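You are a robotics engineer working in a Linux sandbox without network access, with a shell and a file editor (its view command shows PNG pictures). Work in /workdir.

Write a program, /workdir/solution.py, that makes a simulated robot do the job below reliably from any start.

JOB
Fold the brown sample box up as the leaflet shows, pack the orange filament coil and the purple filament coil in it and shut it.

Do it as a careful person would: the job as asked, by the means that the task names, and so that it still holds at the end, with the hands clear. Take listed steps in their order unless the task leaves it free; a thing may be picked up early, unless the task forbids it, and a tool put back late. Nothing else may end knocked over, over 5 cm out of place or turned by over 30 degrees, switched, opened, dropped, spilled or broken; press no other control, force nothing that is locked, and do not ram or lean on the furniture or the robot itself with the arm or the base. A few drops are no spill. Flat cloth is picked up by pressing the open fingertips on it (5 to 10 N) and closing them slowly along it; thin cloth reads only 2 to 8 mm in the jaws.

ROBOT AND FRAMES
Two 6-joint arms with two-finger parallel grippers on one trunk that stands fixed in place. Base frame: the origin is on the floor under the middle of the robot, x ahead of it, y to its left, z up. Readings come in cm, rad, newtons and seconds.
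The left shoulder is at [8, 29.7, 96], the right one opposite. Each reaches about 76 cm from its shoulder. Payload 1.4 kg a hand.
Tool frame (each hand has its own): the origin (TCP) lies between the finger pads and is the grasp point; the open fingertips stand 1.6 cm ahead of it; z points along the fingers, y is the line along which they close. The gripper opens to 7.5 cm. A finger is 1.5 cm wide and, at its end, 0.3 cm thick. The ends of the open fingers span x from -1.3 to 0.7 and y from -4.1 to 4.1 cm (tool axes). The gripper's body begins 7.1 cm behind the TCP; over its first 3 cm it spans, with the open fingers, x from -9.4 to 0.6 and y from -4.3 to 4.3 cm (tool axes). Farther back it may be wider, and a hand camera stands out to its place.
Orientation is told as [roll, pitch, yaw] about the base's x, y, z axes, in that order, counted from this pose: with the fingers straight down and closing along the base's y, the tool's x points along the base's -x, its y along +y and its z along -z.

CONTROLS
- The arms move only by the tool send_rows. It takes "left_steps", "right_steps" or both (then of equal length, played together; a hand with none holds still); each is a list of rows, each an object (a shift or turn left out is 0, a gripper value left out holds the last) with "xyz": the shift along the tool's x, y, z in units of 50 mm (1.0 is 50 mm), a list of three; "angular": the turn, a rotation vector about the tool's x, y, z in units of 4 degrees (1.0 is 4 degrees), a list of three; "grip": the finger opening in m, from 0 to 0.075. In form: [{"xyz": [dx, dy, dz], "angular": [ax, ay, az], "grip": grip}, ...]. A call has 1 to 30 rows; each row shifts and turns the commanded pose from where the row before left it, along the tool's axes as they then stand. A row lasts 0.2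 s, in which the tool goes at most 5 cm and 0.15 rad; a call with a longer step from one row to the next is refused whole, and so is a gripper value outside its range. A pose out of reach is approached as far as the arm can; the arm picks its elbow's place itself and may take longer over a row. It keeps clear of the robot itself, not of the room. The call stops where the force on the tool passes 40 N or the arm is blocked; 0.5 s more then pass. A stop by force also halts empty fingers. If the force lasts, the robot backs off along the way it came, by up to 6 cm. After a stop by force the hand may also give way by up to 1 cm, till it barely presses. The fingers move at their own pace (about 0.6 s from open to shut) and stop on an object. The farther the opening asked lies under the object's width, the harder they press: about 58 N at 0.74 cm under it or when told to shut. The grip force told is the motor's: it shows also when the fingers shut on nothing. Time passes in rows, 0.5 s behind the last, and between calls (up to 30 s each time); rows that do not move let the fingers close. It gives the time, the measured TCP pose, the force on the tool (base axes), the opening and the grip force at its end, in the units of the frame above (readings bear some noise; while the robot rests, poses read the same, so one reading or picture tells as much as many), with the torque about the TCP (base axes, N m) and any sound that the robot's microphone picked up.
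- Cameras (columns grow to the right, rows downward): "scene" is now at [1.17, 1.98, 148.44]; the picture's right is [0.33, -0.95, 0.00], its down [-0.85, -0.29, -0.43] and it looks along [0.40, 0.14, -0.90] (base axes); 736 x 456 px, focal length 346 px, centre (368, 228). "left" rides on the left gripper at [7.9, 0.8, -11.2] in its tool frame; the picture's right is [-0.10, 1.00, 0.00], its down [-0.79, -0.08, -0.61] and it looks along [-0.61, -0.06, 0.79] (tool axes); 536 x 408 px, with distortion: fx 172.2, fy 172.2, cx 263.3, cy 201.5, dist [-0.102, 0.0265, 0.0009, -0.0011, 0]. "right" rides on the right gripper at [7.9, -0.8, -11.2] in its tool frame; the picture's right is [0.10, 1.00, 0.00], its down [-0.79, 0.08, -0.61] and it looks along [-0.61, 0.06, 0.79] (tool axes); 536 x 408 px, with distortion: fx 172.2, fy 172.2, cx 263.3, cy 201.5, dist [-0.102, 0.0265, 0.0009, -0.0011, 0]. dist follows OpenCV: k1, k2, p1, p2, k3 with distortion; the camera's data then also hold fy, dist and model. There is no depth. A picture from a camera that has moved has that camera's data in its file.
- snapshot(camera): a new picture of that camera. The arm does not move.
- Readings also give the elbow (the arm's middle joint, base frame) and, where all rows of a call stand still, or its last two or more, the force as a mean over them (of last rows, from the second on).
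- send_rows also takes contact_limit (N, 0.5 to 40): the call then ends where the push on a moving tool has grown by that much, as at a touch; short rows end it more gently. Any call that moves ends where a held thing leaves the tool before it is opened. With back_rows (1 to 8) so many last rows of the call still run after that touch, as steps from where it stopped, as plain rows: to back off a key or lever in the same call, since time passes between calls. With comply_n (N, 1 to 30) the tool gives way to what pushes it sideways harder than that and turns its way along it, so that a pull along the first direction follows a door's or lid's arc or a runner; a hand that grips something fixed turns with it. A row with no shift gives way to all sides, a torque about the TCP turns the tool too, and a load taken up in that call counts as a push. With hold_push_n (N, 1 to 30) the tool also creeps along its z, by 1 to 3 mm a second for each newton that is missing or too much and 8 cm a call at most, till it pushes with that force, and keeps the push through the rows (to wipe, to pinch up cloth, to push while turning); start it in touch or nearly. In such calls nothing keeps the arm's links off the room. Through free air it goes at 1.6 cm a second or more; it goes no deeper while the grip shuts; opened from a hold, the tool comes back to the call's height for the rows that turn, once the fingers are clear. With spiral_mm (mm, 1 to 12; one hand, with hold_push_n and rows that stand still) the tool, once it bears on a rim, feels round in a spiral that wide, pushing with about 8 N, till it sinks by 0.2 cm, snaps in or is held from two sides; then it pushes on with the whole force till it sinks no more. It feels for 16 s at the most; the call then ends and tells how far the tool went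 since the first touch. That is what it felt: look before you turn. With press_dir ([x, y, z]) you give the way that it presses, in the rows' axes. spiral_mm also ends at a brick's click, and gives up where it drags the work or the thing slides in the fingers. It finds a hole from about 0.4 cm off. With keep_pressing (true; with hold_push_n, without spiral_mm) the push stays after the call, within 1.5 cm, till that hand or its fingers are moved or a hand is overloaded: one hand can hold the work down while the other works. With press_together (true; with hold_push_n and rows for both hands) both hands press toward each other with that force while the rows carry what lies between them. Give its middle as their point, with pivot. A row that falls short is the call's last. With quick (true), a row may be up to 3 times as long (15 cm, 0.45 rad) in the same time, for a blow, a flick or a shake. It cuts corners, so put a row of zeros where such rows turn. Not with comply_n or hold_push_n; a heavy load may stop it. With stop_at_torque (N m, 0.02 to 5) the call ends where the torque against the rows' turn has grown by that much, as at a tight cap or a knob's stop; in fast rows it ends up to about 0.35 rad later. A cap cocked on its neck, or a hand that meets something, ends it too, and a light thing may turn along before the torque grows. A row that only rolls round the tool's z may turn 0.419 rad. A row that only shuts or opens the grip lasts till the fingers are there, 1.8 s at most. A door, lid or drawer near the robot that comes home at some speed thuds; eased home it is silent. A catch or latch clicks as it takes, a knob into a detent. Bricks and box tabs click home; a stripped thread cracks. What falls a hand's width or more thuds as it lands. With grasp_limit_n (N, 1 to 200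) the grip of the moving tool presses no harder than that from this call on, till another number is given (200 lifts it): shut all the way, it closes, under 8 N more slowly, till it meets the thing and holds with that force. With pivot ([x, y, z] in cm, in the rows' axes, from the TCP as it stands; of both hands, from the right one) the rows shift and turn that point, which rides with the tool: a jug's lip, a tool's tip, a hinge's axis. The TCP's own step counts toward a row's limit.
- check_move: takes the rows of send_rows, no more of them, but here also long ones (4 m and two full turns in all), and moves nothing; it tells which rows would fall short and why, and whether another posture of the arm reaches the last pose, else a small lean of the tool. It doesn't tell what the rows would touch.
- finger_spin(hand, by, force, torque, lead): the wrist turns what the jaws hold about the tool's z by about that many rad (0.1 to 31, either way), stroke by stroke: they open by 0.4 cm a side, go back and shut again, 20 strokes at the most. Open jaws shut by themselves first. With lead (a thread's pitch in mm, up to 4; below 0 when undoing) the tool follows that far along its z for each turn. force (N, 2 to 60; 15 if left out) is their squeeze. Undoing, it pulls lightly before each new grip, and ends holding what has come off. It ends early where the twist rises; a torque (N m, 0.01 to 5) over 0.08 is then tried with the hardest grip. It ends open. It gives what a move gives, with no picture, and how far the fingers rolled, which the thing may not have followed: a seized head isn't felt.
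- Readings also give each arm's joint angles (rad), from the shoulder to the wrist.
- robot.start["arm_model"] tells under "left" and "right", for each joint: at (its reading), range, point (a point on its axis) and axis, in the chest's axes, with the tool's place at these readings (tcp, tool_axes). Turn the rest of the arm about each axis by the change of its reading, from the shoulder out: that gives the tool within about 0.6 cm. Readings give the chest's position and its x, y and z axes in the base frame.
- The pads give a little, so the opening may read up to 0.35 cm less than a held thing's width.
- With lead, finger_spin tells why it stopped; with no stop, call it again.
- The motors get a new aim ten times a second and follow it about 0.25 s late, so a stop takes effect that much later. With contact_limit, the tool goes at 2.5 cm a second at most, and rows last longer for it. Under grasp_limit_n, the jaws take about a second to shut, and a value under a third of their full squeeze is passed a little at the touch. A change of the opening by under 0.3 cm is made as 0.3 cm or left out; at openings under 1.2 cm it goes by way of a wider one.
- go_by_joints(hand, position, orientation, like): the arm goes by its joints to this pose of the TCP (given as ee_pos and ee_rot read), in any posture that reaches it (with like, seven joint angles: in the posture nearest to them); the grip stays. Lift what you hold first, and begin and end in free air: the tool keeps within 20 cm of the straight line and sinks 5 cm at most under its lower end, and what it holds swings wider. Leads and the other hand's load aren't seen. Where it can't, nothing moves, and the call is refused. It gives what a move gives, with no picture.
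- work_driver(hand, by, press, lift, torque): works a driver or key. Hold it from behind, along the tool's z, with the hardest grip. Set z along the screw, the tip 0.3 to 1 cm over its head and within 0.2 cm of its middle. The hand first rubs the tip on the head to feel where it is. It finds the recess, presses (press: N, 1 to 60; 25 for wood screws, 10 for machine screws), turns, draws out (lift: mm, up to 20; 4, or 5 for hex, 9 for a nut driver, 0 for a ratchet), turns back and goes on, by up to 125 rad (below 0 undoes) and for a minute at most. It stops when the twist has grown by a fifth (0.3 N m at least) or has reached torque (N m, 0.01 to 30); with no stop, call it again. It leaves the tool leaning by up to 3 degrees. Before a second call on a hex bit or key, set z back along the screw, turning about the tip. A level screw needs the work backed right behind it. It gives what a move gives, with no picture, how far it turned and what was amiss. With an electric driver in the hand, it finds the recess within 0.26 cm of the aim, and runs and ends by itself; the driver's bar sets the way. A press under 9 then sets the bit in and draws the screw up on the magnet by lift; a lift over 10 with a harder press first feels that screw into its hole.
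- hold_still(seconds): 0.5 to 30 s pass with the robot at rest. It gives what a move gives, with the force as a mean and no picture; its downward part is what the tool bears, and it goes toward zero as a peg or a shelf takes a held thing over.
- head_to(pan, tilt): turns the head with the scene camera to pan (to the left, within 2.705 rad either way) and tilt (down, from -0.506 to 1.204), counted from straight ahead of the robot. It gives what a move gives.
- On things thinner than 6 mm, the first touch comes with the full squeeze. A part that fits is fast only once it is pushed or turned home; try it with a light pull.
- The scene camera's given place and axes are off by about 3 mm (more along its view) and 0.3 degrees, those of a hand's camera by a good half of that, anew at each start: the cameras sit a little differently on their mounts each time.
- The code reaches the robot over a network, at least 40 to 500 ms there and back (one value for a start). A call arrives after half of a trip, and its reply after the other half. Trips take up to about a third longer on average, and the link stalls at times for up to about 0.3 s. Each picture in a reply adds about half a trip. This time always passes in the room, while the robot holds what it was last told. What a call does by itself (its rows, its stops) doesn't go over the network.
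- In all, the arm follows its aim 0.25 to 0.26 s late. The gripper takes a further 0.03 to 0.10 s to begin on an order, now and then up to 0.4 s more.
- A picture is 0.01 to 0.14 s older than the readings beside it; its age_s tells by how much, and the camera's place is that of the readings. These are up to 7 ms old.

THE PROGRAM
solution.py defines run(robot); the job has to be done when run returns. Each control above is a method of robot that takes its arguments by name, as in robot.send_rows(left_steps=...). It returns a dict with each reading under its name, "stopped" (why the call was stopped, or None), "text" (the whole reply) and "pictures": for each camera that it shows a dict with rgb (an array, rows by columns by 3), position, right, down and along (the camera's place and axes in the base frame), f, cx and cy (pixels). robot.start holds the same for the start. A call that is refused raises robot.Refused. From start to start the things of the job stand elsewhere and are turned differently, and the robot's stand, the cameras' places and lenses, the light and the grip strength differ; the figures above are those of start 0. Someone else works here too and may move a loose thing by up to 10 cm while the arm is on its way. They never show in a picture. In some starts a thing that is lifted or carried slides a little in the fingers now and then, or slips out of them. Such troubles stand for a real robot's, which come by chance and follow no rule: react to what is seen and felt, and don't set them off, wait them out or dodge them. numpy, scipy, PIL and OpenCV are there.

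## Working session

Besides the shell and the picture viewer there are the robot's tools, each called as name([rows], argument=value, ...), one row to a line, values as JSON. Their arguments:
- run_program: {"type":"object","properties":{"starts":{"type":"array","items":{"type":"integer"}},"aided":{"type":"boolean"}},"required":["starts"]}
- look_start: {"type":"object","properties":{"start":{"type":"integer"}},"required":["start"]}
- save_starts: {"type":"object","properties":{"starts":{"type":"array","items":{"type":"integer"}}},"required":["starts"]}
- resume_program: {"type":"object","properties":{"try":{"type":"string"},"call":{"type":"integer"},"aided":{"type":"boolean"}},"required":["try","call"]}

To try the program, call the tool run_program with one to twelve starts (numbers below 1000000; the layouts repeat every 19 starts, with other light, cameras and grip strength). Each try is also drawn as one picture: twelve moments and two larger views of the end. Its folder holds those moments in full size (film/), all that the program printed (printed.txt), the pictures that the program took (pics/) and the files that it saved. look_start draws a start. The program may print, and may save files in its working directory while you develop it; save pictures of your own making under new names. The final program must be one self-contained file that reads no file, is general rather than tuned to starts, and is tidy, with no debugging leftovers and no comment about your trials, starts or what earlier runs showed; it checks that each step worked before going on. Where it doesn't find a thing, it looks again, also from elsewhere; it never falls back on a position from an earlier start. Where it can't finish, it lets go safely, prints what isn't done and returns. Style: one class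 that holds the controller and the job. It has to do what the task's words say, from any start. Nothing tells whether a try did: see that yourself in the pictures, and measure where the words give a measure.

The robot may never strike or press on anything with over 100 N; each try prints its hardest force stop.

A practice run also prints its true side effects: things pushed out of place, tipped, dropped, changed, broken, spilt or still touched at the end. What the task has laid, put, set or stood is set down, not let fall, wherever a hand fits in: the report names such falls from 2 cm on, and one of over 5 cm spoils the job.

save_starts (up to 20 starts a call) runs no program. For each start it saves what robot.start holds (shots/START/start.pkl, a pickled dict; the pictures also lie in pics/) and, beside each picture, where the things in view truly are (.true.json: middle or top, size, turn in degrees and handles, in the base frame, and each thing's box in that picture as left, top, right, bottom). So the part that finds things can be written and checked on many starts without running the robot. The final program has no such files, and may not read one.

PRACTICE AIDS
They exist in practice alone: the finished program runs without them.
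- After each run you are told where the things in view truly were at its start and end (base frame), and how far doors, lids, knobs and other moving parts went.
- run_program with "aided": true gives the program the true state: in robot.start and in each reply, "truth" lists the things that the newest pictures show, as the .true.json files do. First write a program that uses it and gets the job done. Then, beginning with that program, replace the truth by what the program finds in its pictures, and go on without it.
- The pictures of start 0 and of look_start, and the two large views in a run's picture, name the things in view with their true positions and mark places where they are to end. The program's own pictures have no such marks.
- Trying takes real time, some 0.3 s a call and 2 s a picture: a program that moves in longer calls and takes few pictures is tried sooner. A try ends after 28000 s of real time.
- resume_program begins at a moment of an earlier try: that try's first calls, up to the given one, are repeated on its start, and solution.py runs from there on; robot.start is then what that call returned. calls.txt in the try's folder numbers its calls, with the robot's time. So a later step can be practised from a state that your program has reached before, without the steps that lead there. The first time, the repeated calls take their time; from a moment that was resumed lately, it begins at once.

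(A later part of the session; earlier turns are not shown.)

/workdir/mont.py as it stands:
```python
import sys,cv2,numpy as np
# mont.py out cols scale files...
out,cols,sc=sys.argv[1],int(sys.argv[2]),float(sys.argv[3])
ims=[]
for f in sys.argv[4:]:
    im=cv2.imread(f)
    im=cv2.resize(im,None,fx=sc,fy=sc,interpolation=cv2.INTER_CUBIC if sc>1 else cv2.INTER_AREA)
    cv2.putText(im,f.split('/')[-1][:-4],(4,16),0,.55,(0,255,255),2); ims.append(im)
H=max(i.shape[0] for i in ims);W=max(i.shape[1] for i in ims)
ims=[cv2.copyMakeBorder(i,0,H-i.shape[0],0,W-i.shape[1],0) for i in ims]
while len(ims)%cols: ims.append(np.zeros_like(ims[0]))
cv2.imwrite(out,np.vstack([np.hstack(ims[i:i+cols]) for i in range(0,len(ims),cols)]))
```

```bash
cd /workdir && grep "^#1\(0[3-9]\|10\) " runs/071_start717/trace.txt | cut -c1-250; grep "^#15[24] " runs/071_start717/trace.txt | cut -c1-250; python3 mont.py v/a.png 2 0.8 runs/071_start717/fit_152_left.jpg runs/071_start717/fit_154_left.jpg runs/071_start717/fit_105_left.jpg runs/071_start717/fit_179_scene.jpg; for r in runs/070_start{489,526,547} runs/069_start223; do echo $r; python3 tr.py $(basename $r) 95 135 ts | grep "box(" | cut -c1-140 | head -8; done
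```

```text
#103 see left share 0.77 (1) est inner=42 Sf=81 EfF=-2 (42.9,16.9,1.4) TRUE inner=38 Sf=81 | box(42.6,16.8,0.5)
#104 t=208 L(-2.7,11.0,9.0) d(0,0.2,-0.2) F(5,1,-1) g0.0 R(-3.2,-11.0,9.0) d(0,0.1,0.1) F(-6,-4,1) g0.0 inner=38 Sf=81 | box(42.6,16.8,0.5)
#105 see left share 0.86 (1) est inner=42 Sf=81 (42.7,16.9,1.4) TRUE inner=38 Sf=81 | box(42.6,16.8,0.5)
#106 see right share 0.85 (1) est inner=41 Sf=81 (42.6,16.9,1.2) TRUE inner=38 Sf=81 | box(42.6,16.8,0.5)
#107 t=212 L(-2.6,11.0,0.3) d(-0.2,0.3,-0.2) F(3,-2,10) g0.0 R(-3.1,-11.0,0.3) d(0,-0.2,0) F(-1,0,9) g0.0 inner=38 Sf=81? | box(42.6,16.8,0.7)
#108 t=214 L(-2.6,11.0,0.3) d(-1.6,0,-0.1) F(-9,-2,12) g0.0 R(-3.1,-11.0,0.3) d(-0.3,-0.1,0.1) F(-12,-4,11) g0.0 inner=38 Sf=81 | box(42.9,16.8,0.7)
#109 t=216 L(-2.6,11.0,9.0) d(0,0,0) F(-1,0,-2) g0.0 R(-3.1,-11.0,9.0) d(-0.4,0.2,-0.4) F(0,-1,-2) g0.0 inner=38 Sf=81 | box(42.9,16.8,0.4)
#110 see left share 0.86 (1) est inner=41 Sf=81 (42.8,16.7,0.6) TRUE inner=38 Sf=81 | box(42.9,16.8,0.4)
#152 see left share 0.74 (1) est inner=41 Sn=69 Sf=81 (43.1,17.9,0.3) TRUE inner=38 Sn=69 Sf=80 | box(43.2,17.6,-0.5)
#154 see left share 0.75 (1) est inner=41 Sn=89 Sf=81 (43.3,17.9,0.2) TRUE inner=38 Sn=69 Sf=80 | box(43.2,17.6,-0.5)
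runs/070_start489
#95 L(4.6,3.0,7.0) d(-0.6,0.2,-0.5) F(-1,0,-3) g7.5 Sf=68 box(42.8,16.4,-1.8)
#115 L(-2.8,11.0,0.3) d(0,0.5,-0.1) F(-8,-1,12) g0.0 R(-2.9,-11.0,0.3) d(1.1,-0.1,0.4) F(-9,-3,9) g0.0  box(44.9,16.8,0.2)
#128 L(-6.7,3.0,5.5) d(-0.4,0,-0.2) F(4,-2,-0) g7.5 Sn=29 box(44.2,17.2,-1.1)
#130 L(-7.5,3.0,3.5) d(-1.0,-0.2,-0.1) F(-5,0,5) g0.4 Sn=88 box(43.4,17.1,-0.9)
#131 L(-7.7,3.0,3.5) d(-0.3,0.1,0.2) F(-6,3,2) g0.4  box(45.0,16.7,-1.6) tilt1
#132 L(-5.5,3.0,2.8) d(0.7,-0.2,-0.1) F(-12,3,8) g0.2 Sn=123 box(45.4,16.6,-1.5)
#134 L(-4.6,3.0,7.0) d(-0.1,-0.1,0) F(0,-1,-2) g7.5 Sn=69 box(44.0,17.2,-1.4)
runs/070_start526
#96 L(4.6,3.0,7.0) d(-0.6,0.4,-0.7) F(0,1,-3) g7.5 Sf=68 box(43.0,16.6,0)
#109 L(3.9,4.0,2.9) d(-0.2,0,0.4) F(7,0,6) g0.0  box(42.6,16.7,1.6)
#118 L(-2.2,11.0,0.3) d(-0.7,0.3,0.2) F(-9,2,13) g0.0 R(-2.9,-11.0,0.3) d(1.0,-0.8,-0.1) F(-8,-3,6) g0.0  box(45.7,16.5,1.9)
#126 L(-7.3,3.0,0.3) d(0.4,-0.1,-0.2) F(-6,0,19) g5.3 Sn=39 box(46.1,16.5,2.2)
#127 L(-6.7,3.0,5.5) d(-0.5,0.2,-0.3) F(5,-2,-1) g7.5 Sn=13 box(45.3,16.7,1.1)
#130 L(-7.3,3.0,0.3) d(0.5,-0.2,-0.2) F(-6,1,19) g5.2 inner=40 Sn=54 box(45.7,16.7,1.3)
#131 L(-6.7,3.0,5.5) d(-0.5,0.2,-0.3) F(4,-1,-2) g7.5 Sn=23 box(44.9,16.9,0.4)
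#135 L(-6.7,3.0,5.5) d(-0.5,0.3,-0.2) F(4,-3,-1) g7.5 Sn=32 box(44.5,17.2,-0.5)
runs/070_start547
#100 L(-7.3,3.0,0.3) d(0.5,-0.1,-0.3) F(-5,2,18) g5.4 Sn=34 box(47.9,17.7,1.6)
#101 L(-6.7,3.0,5.5) d(-0.4,0.1,-0.3) F(5,-1,0) g7.5 Sn=10 box(47.5,17.9,1.1)
#104 L(-7.3,3.0,0.3) d(0.5,-0.2,-0.3) F(-6,1,19) g5.3 Sn=45 box(47.9,17.9,1.6)
#105 L(-6.7,3.0,5.5) d(-0.3,0.1,-0.2) F(4,-2,-2) g7.5 Sn=18 box(47.4,18.2,1.1)
#108 L(-7.3,3.0,0.3) d(0.6,-0.4,-0.3) F(-6,1,20) g5.1 inner=35 Sn=54 box(47.8,18.1,1.4)
#109 L(-6.7,3.0,5.5) d(-0.5,0.1,-0.2) F(5,-1,-1) g7.5 Sn=24 box(47.2,18.4,0.5)
#112 L(-7.3,3.0,0.3) d(0.7,-0.4,-0.4) F(-5,1,19) g4.8 Sn=61 box(47.6,18.4,0.7)
#113 L(-6.7,3.0,5.5) d(-0.5,0,-0.3) F(4,-1,-1) g7.5 Sn=28 box(47.0,18.7,0.2)
runs/069_start223
#105 L(-2.8,11.0,0.3) d(0,0.3,-0.1) F(-9,0,12) g0.0 R(-2.7,-11.0,0.3) d(1.3,-0.2,0.1) F(-8,-3,8) g0.0  box(45.2,16.7,1.0)
#113 L(-7.3,3.0,0.3) d(0.4,-0.2,-1.0) F(-6,1,16) g4.9  box(45.6,16.6,1.1)
#119 L(-6.7,3.0,5.5) d(-0.3,0.1,-0.7) F(4,-2,-1) g7.5 Sn=23 box(44.8,17.0,0.4)
#125 L(-6.7,3.0,5.5) d(-0.7,0.1,-0.5) F(4,-1,-1) g7.5 Sn=32 box(44.1,17.2,-0.4)
#128 L(-7.5,3.0,3.5) d(-0.9,-0.1,0) F(-6,1,4) g0.3 Sn=91 box(43.2,17.2,-0.4)
#129 L(-7.7,3.0,3.5) d(-0.4,0,0.2) F(-4,2,1) g0.3  box(44.8,16.7,-0.9)
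#130 L(-5.5,3.0,2.8) d(0.7,-0.2,-0.1) F(-14,3,7) g0.3 Sn=125 box(45.5,16.7,-0.2)
#132 L(-4.6,3.0,7.0) d(-0.1,0,0.1) F(0,-1,-3) g7.5 Sn=69 box(44.2,17.2,-0.4)
```

View /workdir/v/a.png

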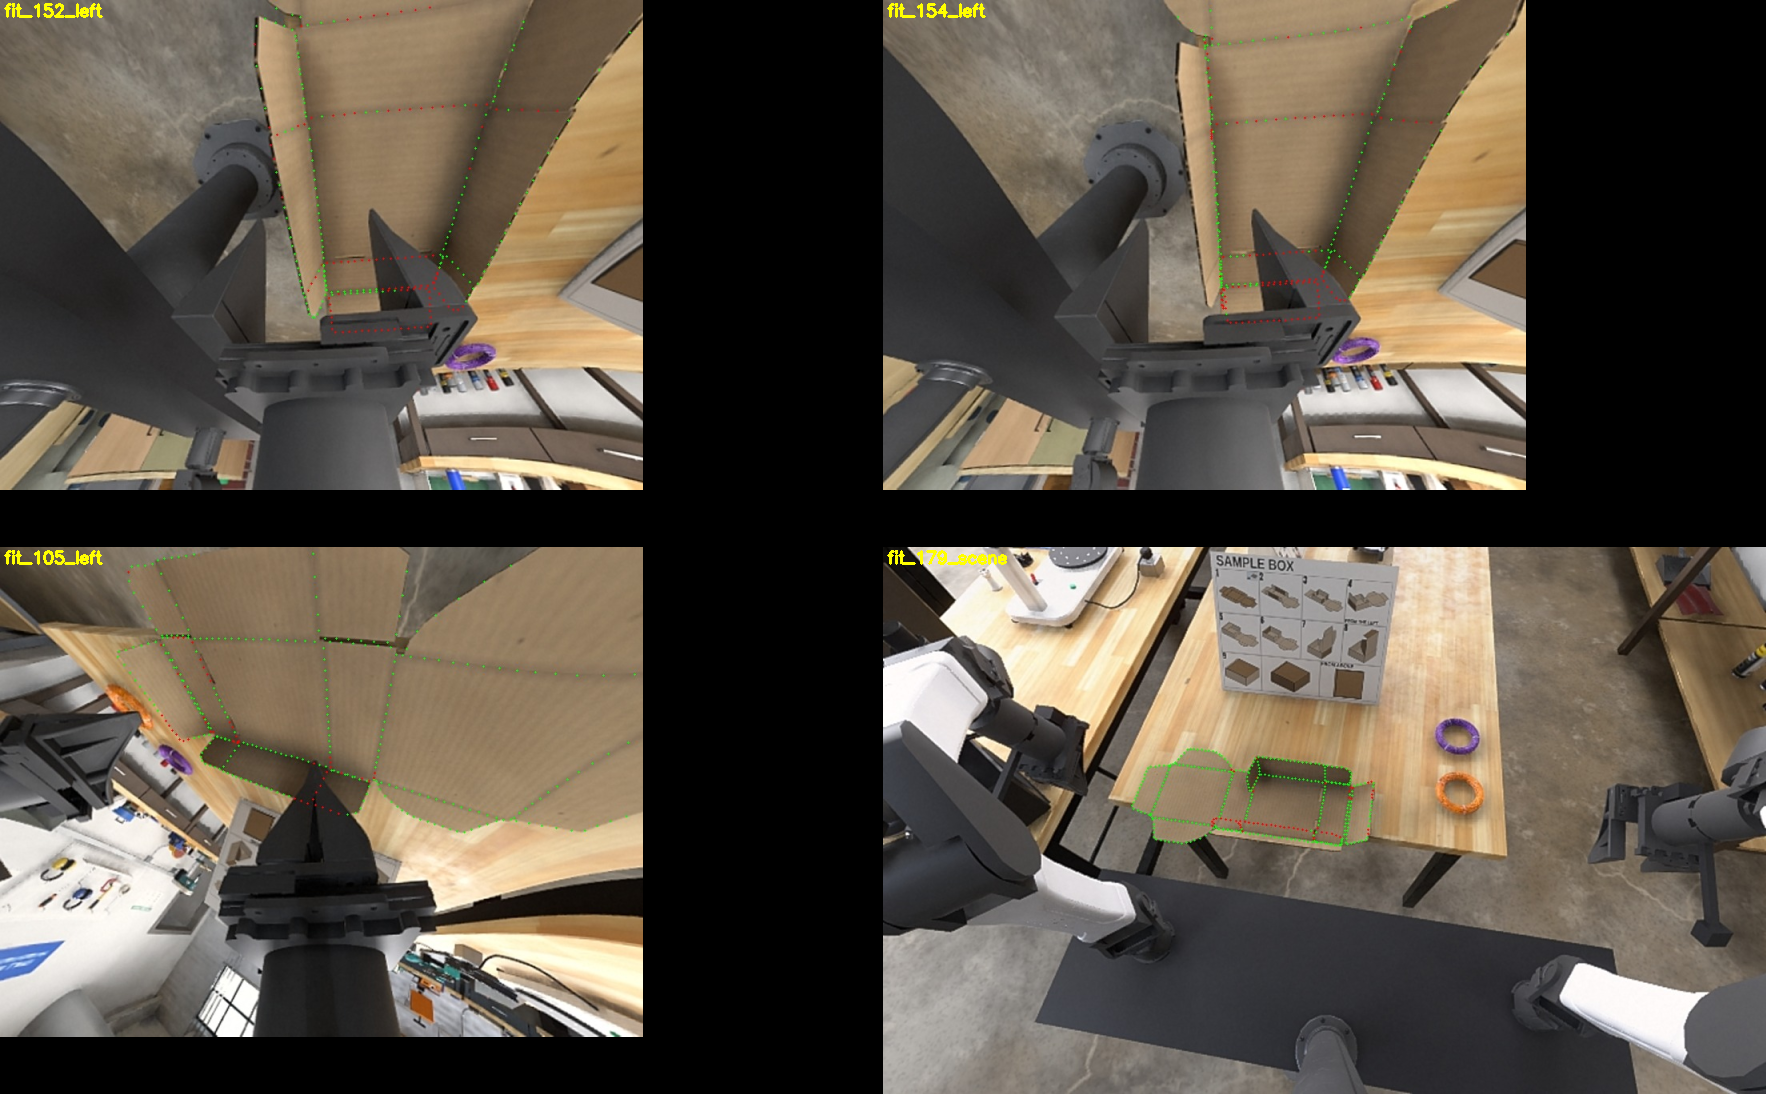

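```bash
cd /workdir && python3 tr.py 071_start717 18 50 ts | grep "R(.*F\|box" | cut -c1-150 | head -20; sed -n '/^def edge_profiles/,/^def peak_of/p' src/a_head.py | head -90
```

```text
#18 R(-13.4,-32.2,9.0) d(0.2,0.2,-0.2) F(-8,1,-1) g5.4
#20 R(-12.5,-32.3,0.3) d(0.2,0.2,0.1) F(0,0,2) g5.4
#21 R(-12.5,-32.3,0.3) d(0.4,0.2,0) F(2,-1,4) g1.6
#22 R(-12.5,-32.3,2.5) d(-0.9,0.3,-0.9) F(-1,-1,-3) g1.6
#23 R(-16.2,-40.7,3.0) d(-0.2,-0.1,-0.8) F(8,-3,-2) g1.6
#24 R(-16.3,-40.7,0.3) d(-0.1,-0.1,-0.2) F(0,0,4) g1.6
#25 R(-16.2,-40.7,10.0) d(-0.6,-0.3,-0.5) F(-1,-1,-3) g2.7
#26 R(-16.2,-40.7,15.5) d(-0.5,-0.4,-0.4) F(0,0,-3) g7.5
#27 R(-43.1,-43.3,20.0) d(-0.2,0.4,0.2) F(3,-3,2) g7.5
#29 L(-3.4,11.0,9.0) d(0.3,-0.2,0.1) F(-2,2,1) g0.0 R(-5.0,-11.1,9.0) d(-1.0,0.2,0.4) F(-9,-1,1) g0.0
#32 L(-3.5,11.0,0.3) d(-0.6,0.4,-0.5) F(0,-2,10) g0.0 R(-5.0,-11.0,0.3) d(-1.7,0.3,0.5) F(-12,-1,13) g0.0  box(48.2,18.0,24.9)
#33 L(-3.5,11.0,0.3) d(-0.7,1.1,-0.5) F(-2,-4,10) g0.0 R(-5.0,-11.0,0.3) d(0.2,-0.4,0.6) F(7,-2,10) g0.0  box(43.6,20.1,9.8)
#34 L(-3.5,11.0,9.0) d(0,-0.2,-0.1) F(-0,0,-3) g0.0 R(-5.0,-11.0,9.0) d(0.5,-0.6,-0.4) F(0,-2,-3) g0.0
#36 R(-18.8,-42.6,13.9) d(-0.3,-0.1,-0.1) F(5,0,0) g0.0
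#37 L(-1.9,11.0,9.0) d(0.2,0.1,-0.2) F(5,1,-1) g0.0 R(-5.3,-11.2,8.9) d(-0.5,0,-0.1) F(-7,-3,0) g0.0
#40 L(-1.8,11.0,0.3) d(-0.6,0.4,-0.4) F(2,-3,7) g0.0 R(-5.0,-11.0,0.3) d(-0.2,0.4,0.4) F(1,1,10) g0.0
#41 L(-1.8,11.0,0.3) d(-0.9,-0.4,-0.4) F(-4,2,8) g0.0 R(-5.0,-11.0,0.3) d(-0.2,-0.3,0.2) F(7,1,7) g0.0  box(42.0,18.6,3.3)
#42 L(-1.8,11.0,9.0) d(-0.1,0,0) F(0,-1,-3) g0.0 R(-5.0,-11.0,9.0) d(0.5,-0.5,-0.3) F(1,-1,-2) g0.0
#44 R(-12.6,-43.1,13.9) d(-0.2,-0.1,0) F(5,1,0) g0.0
#49 L(-2.0,-14.2,0.3) d(0.1,0.5,-0.5) F(2,-5,16) g5.1 top=5 inner=40 box(42.0,19.2,3.3)
def edge_profiles(camera, features, state, reach, panels=None):
    """For each edge sample in view: how much the picture looks like that edge, reach pixels to either side."""
    rotations, shifts = placed_panels(state)
    chosen = slice(None) if panels is None else panels[SAMPLES[0]]
    panel, point, along, outward, crease = (column[chosen] for column in SAMPLES)
    point, along, outward = (np.einsum("nij,nj->ni", rotations[panel], v) for v in (point, along, outward))
    point += shifts[panel]
    view = unit(camera.position - point)
    distance = np.linalg.norm(camera.position - point, axis=1)
    seen = view @ camera.axes[:, 2] < -0.3
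    for index, name in enumerate(NAMES):
        start, eye = (point - shifts[index]) @ rotations[index], (camera.position - shifts[index]) @ rotations[index]
        part = start[:, 2] / (start[:, 2] - eye[2] + 1e-9)
        hit = start[:, :2] + part[:, None] * (eye[:2] - start[:, :2])
        corners, _, normals = SIDES[name]
        inside = ((hit[:, None] - corners) * normals).sum(2).max(1) < 0.3
        seen &= ~(inside & (np.abs(start[:, 2]) > 0.2) & (part > 0) & (part < 1) & (panel != index))
    face = rotations[panel][:, :, 2]
    rim = point + face * np.sign((face * view).sum(1))[:, None] * CARD / 2
    point = np.where((((outward * view).sum(1) > 0) & ~crease)[:, None], point, rim)
    pixel = project(camera, point)
    seen &= (pixel > 5).all(1) & (pixel < np.array(features.shape[1::-1]) - 5).all(1)
    if seen.sum() < 3:
        return None
    panel, point, along, outward, crease, rim, pixel, distance = (
        v[seen] for v in (panel, point, along, outward, crease, rim, pixel, distance))
    tangent = unit(project(camera, point + 0.1 * along) - pixel)
    normal = tangent[:, ::-1] * [1, -1]
    normal *= np.sign(((project(camera, point + 0.1 * outward) - pixel) * normal).sum(1) + 1e-9)[:, None]
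    thickness = np.abs(((project(camera, rim) - pixel) * normal).sum(1))
    scale = np.clip(0.13 * camera.f / distance, 0.75, 2.0)
    offsets = np.arange(-reach, reach + 0.01, 0.5)
    smear = (np.linspace(-2.4, 2.4, 5) * scale[:, None])[:, None, :, None] * tangent[:, None, None]

    def colours(aside):
        grid = pixel[:, None, None] + (offsets + aside[:, None])[:, :, None, None] * normal[:, None, None] + smear
        taken = cv2.remap(features, grid.reshape(len(pixel), -1, 2).astype(np.float32), None, cv2.INTER_LINEAR,
                          borderMode=cv2.BORDER_REPLICATE)
        return taken.reshape(len(pixel), len(offsets), 5, 3).mean(2)

    inner, middle, outer = (colours(k * (thickness + 1.5 * scale)) for k in (-1, 0, 1))
    before, after = colours(-3 * scale)[..., 0], colours(3 * scale)[..., 0]
    cut = np.linalg.norm(inner - outer, axis=2) + 2 * np.maximum(np.minimum(inner, outer) - middle, 0)[..., 0]
    groove = 2.5 * np.maximum((before + after) / 2 - middle[..., 0] - np.abs(before - after) / 4, 0)
    flat = crease & (np.abs(state[FOLDS])[panel] < 20)
    response = np.sqrt(np.where(flat[:, None], groove, cut)) * ((inner[..., 1] > 0.25) & (outer[..., 1] > 0.15))
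    slope = np.stack([((project(camera, point + 0.01 * e) - pixel) * normal).sum(1) / 0.01 for e in np.eye(3)], 1)
    hinges = [(shifts[i] + rotations[i] @ [*PANELS[name][1], 0], rotations[i] @ [*PANELS[name][2], 0])
              for i, name in enumerate(NAMES)]
    by_state = np.zeros((len(pixel), FOLDS.stop))
    by_state[:, :2] = slope[:, :2]
    by_state[:, 2] = np.radians(np.cross(point - [state[0], state[1], 0], slope)[:, 2])
    for index, (origin, axis) in enumerate(hinges[1:], 1):
        by_state[:, FOLDS.start + index] = np.radians(np.cross(point - origin, slope) @ axis) * CARRIED[panel, index]
    by_camera = -np.hstack([slope, np.cross(point - camera.position, slope)])
    return SimpleNamespace(panel=panel, point=point, along=along, pixel=pixel, normal=normal, offsets=offsets,
                           response=response, by_state=by_state, by_camera=by_camera)


def top_view(camera, height=0.0):
    """The picture's colour features laid on a level plane, over TOP_X and TOP_Y; zero where it shows nothing."""
    grid = np.stack(np.meshgrid(TOP_X, TOP_Y, [TABLE + height], indexing="ij"), -1)[:, :, 0]
    pixels = project(camera, grid)
    pixels[unit(grid - camera.position) @ camera.axes[:, 2] < 0.35] = -9
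    return cv2.remap(colour_features(camera.rgb), pixels.astype(np.float32), None, cv2.INTER_LINEAR)


def peak_of(scores):
```

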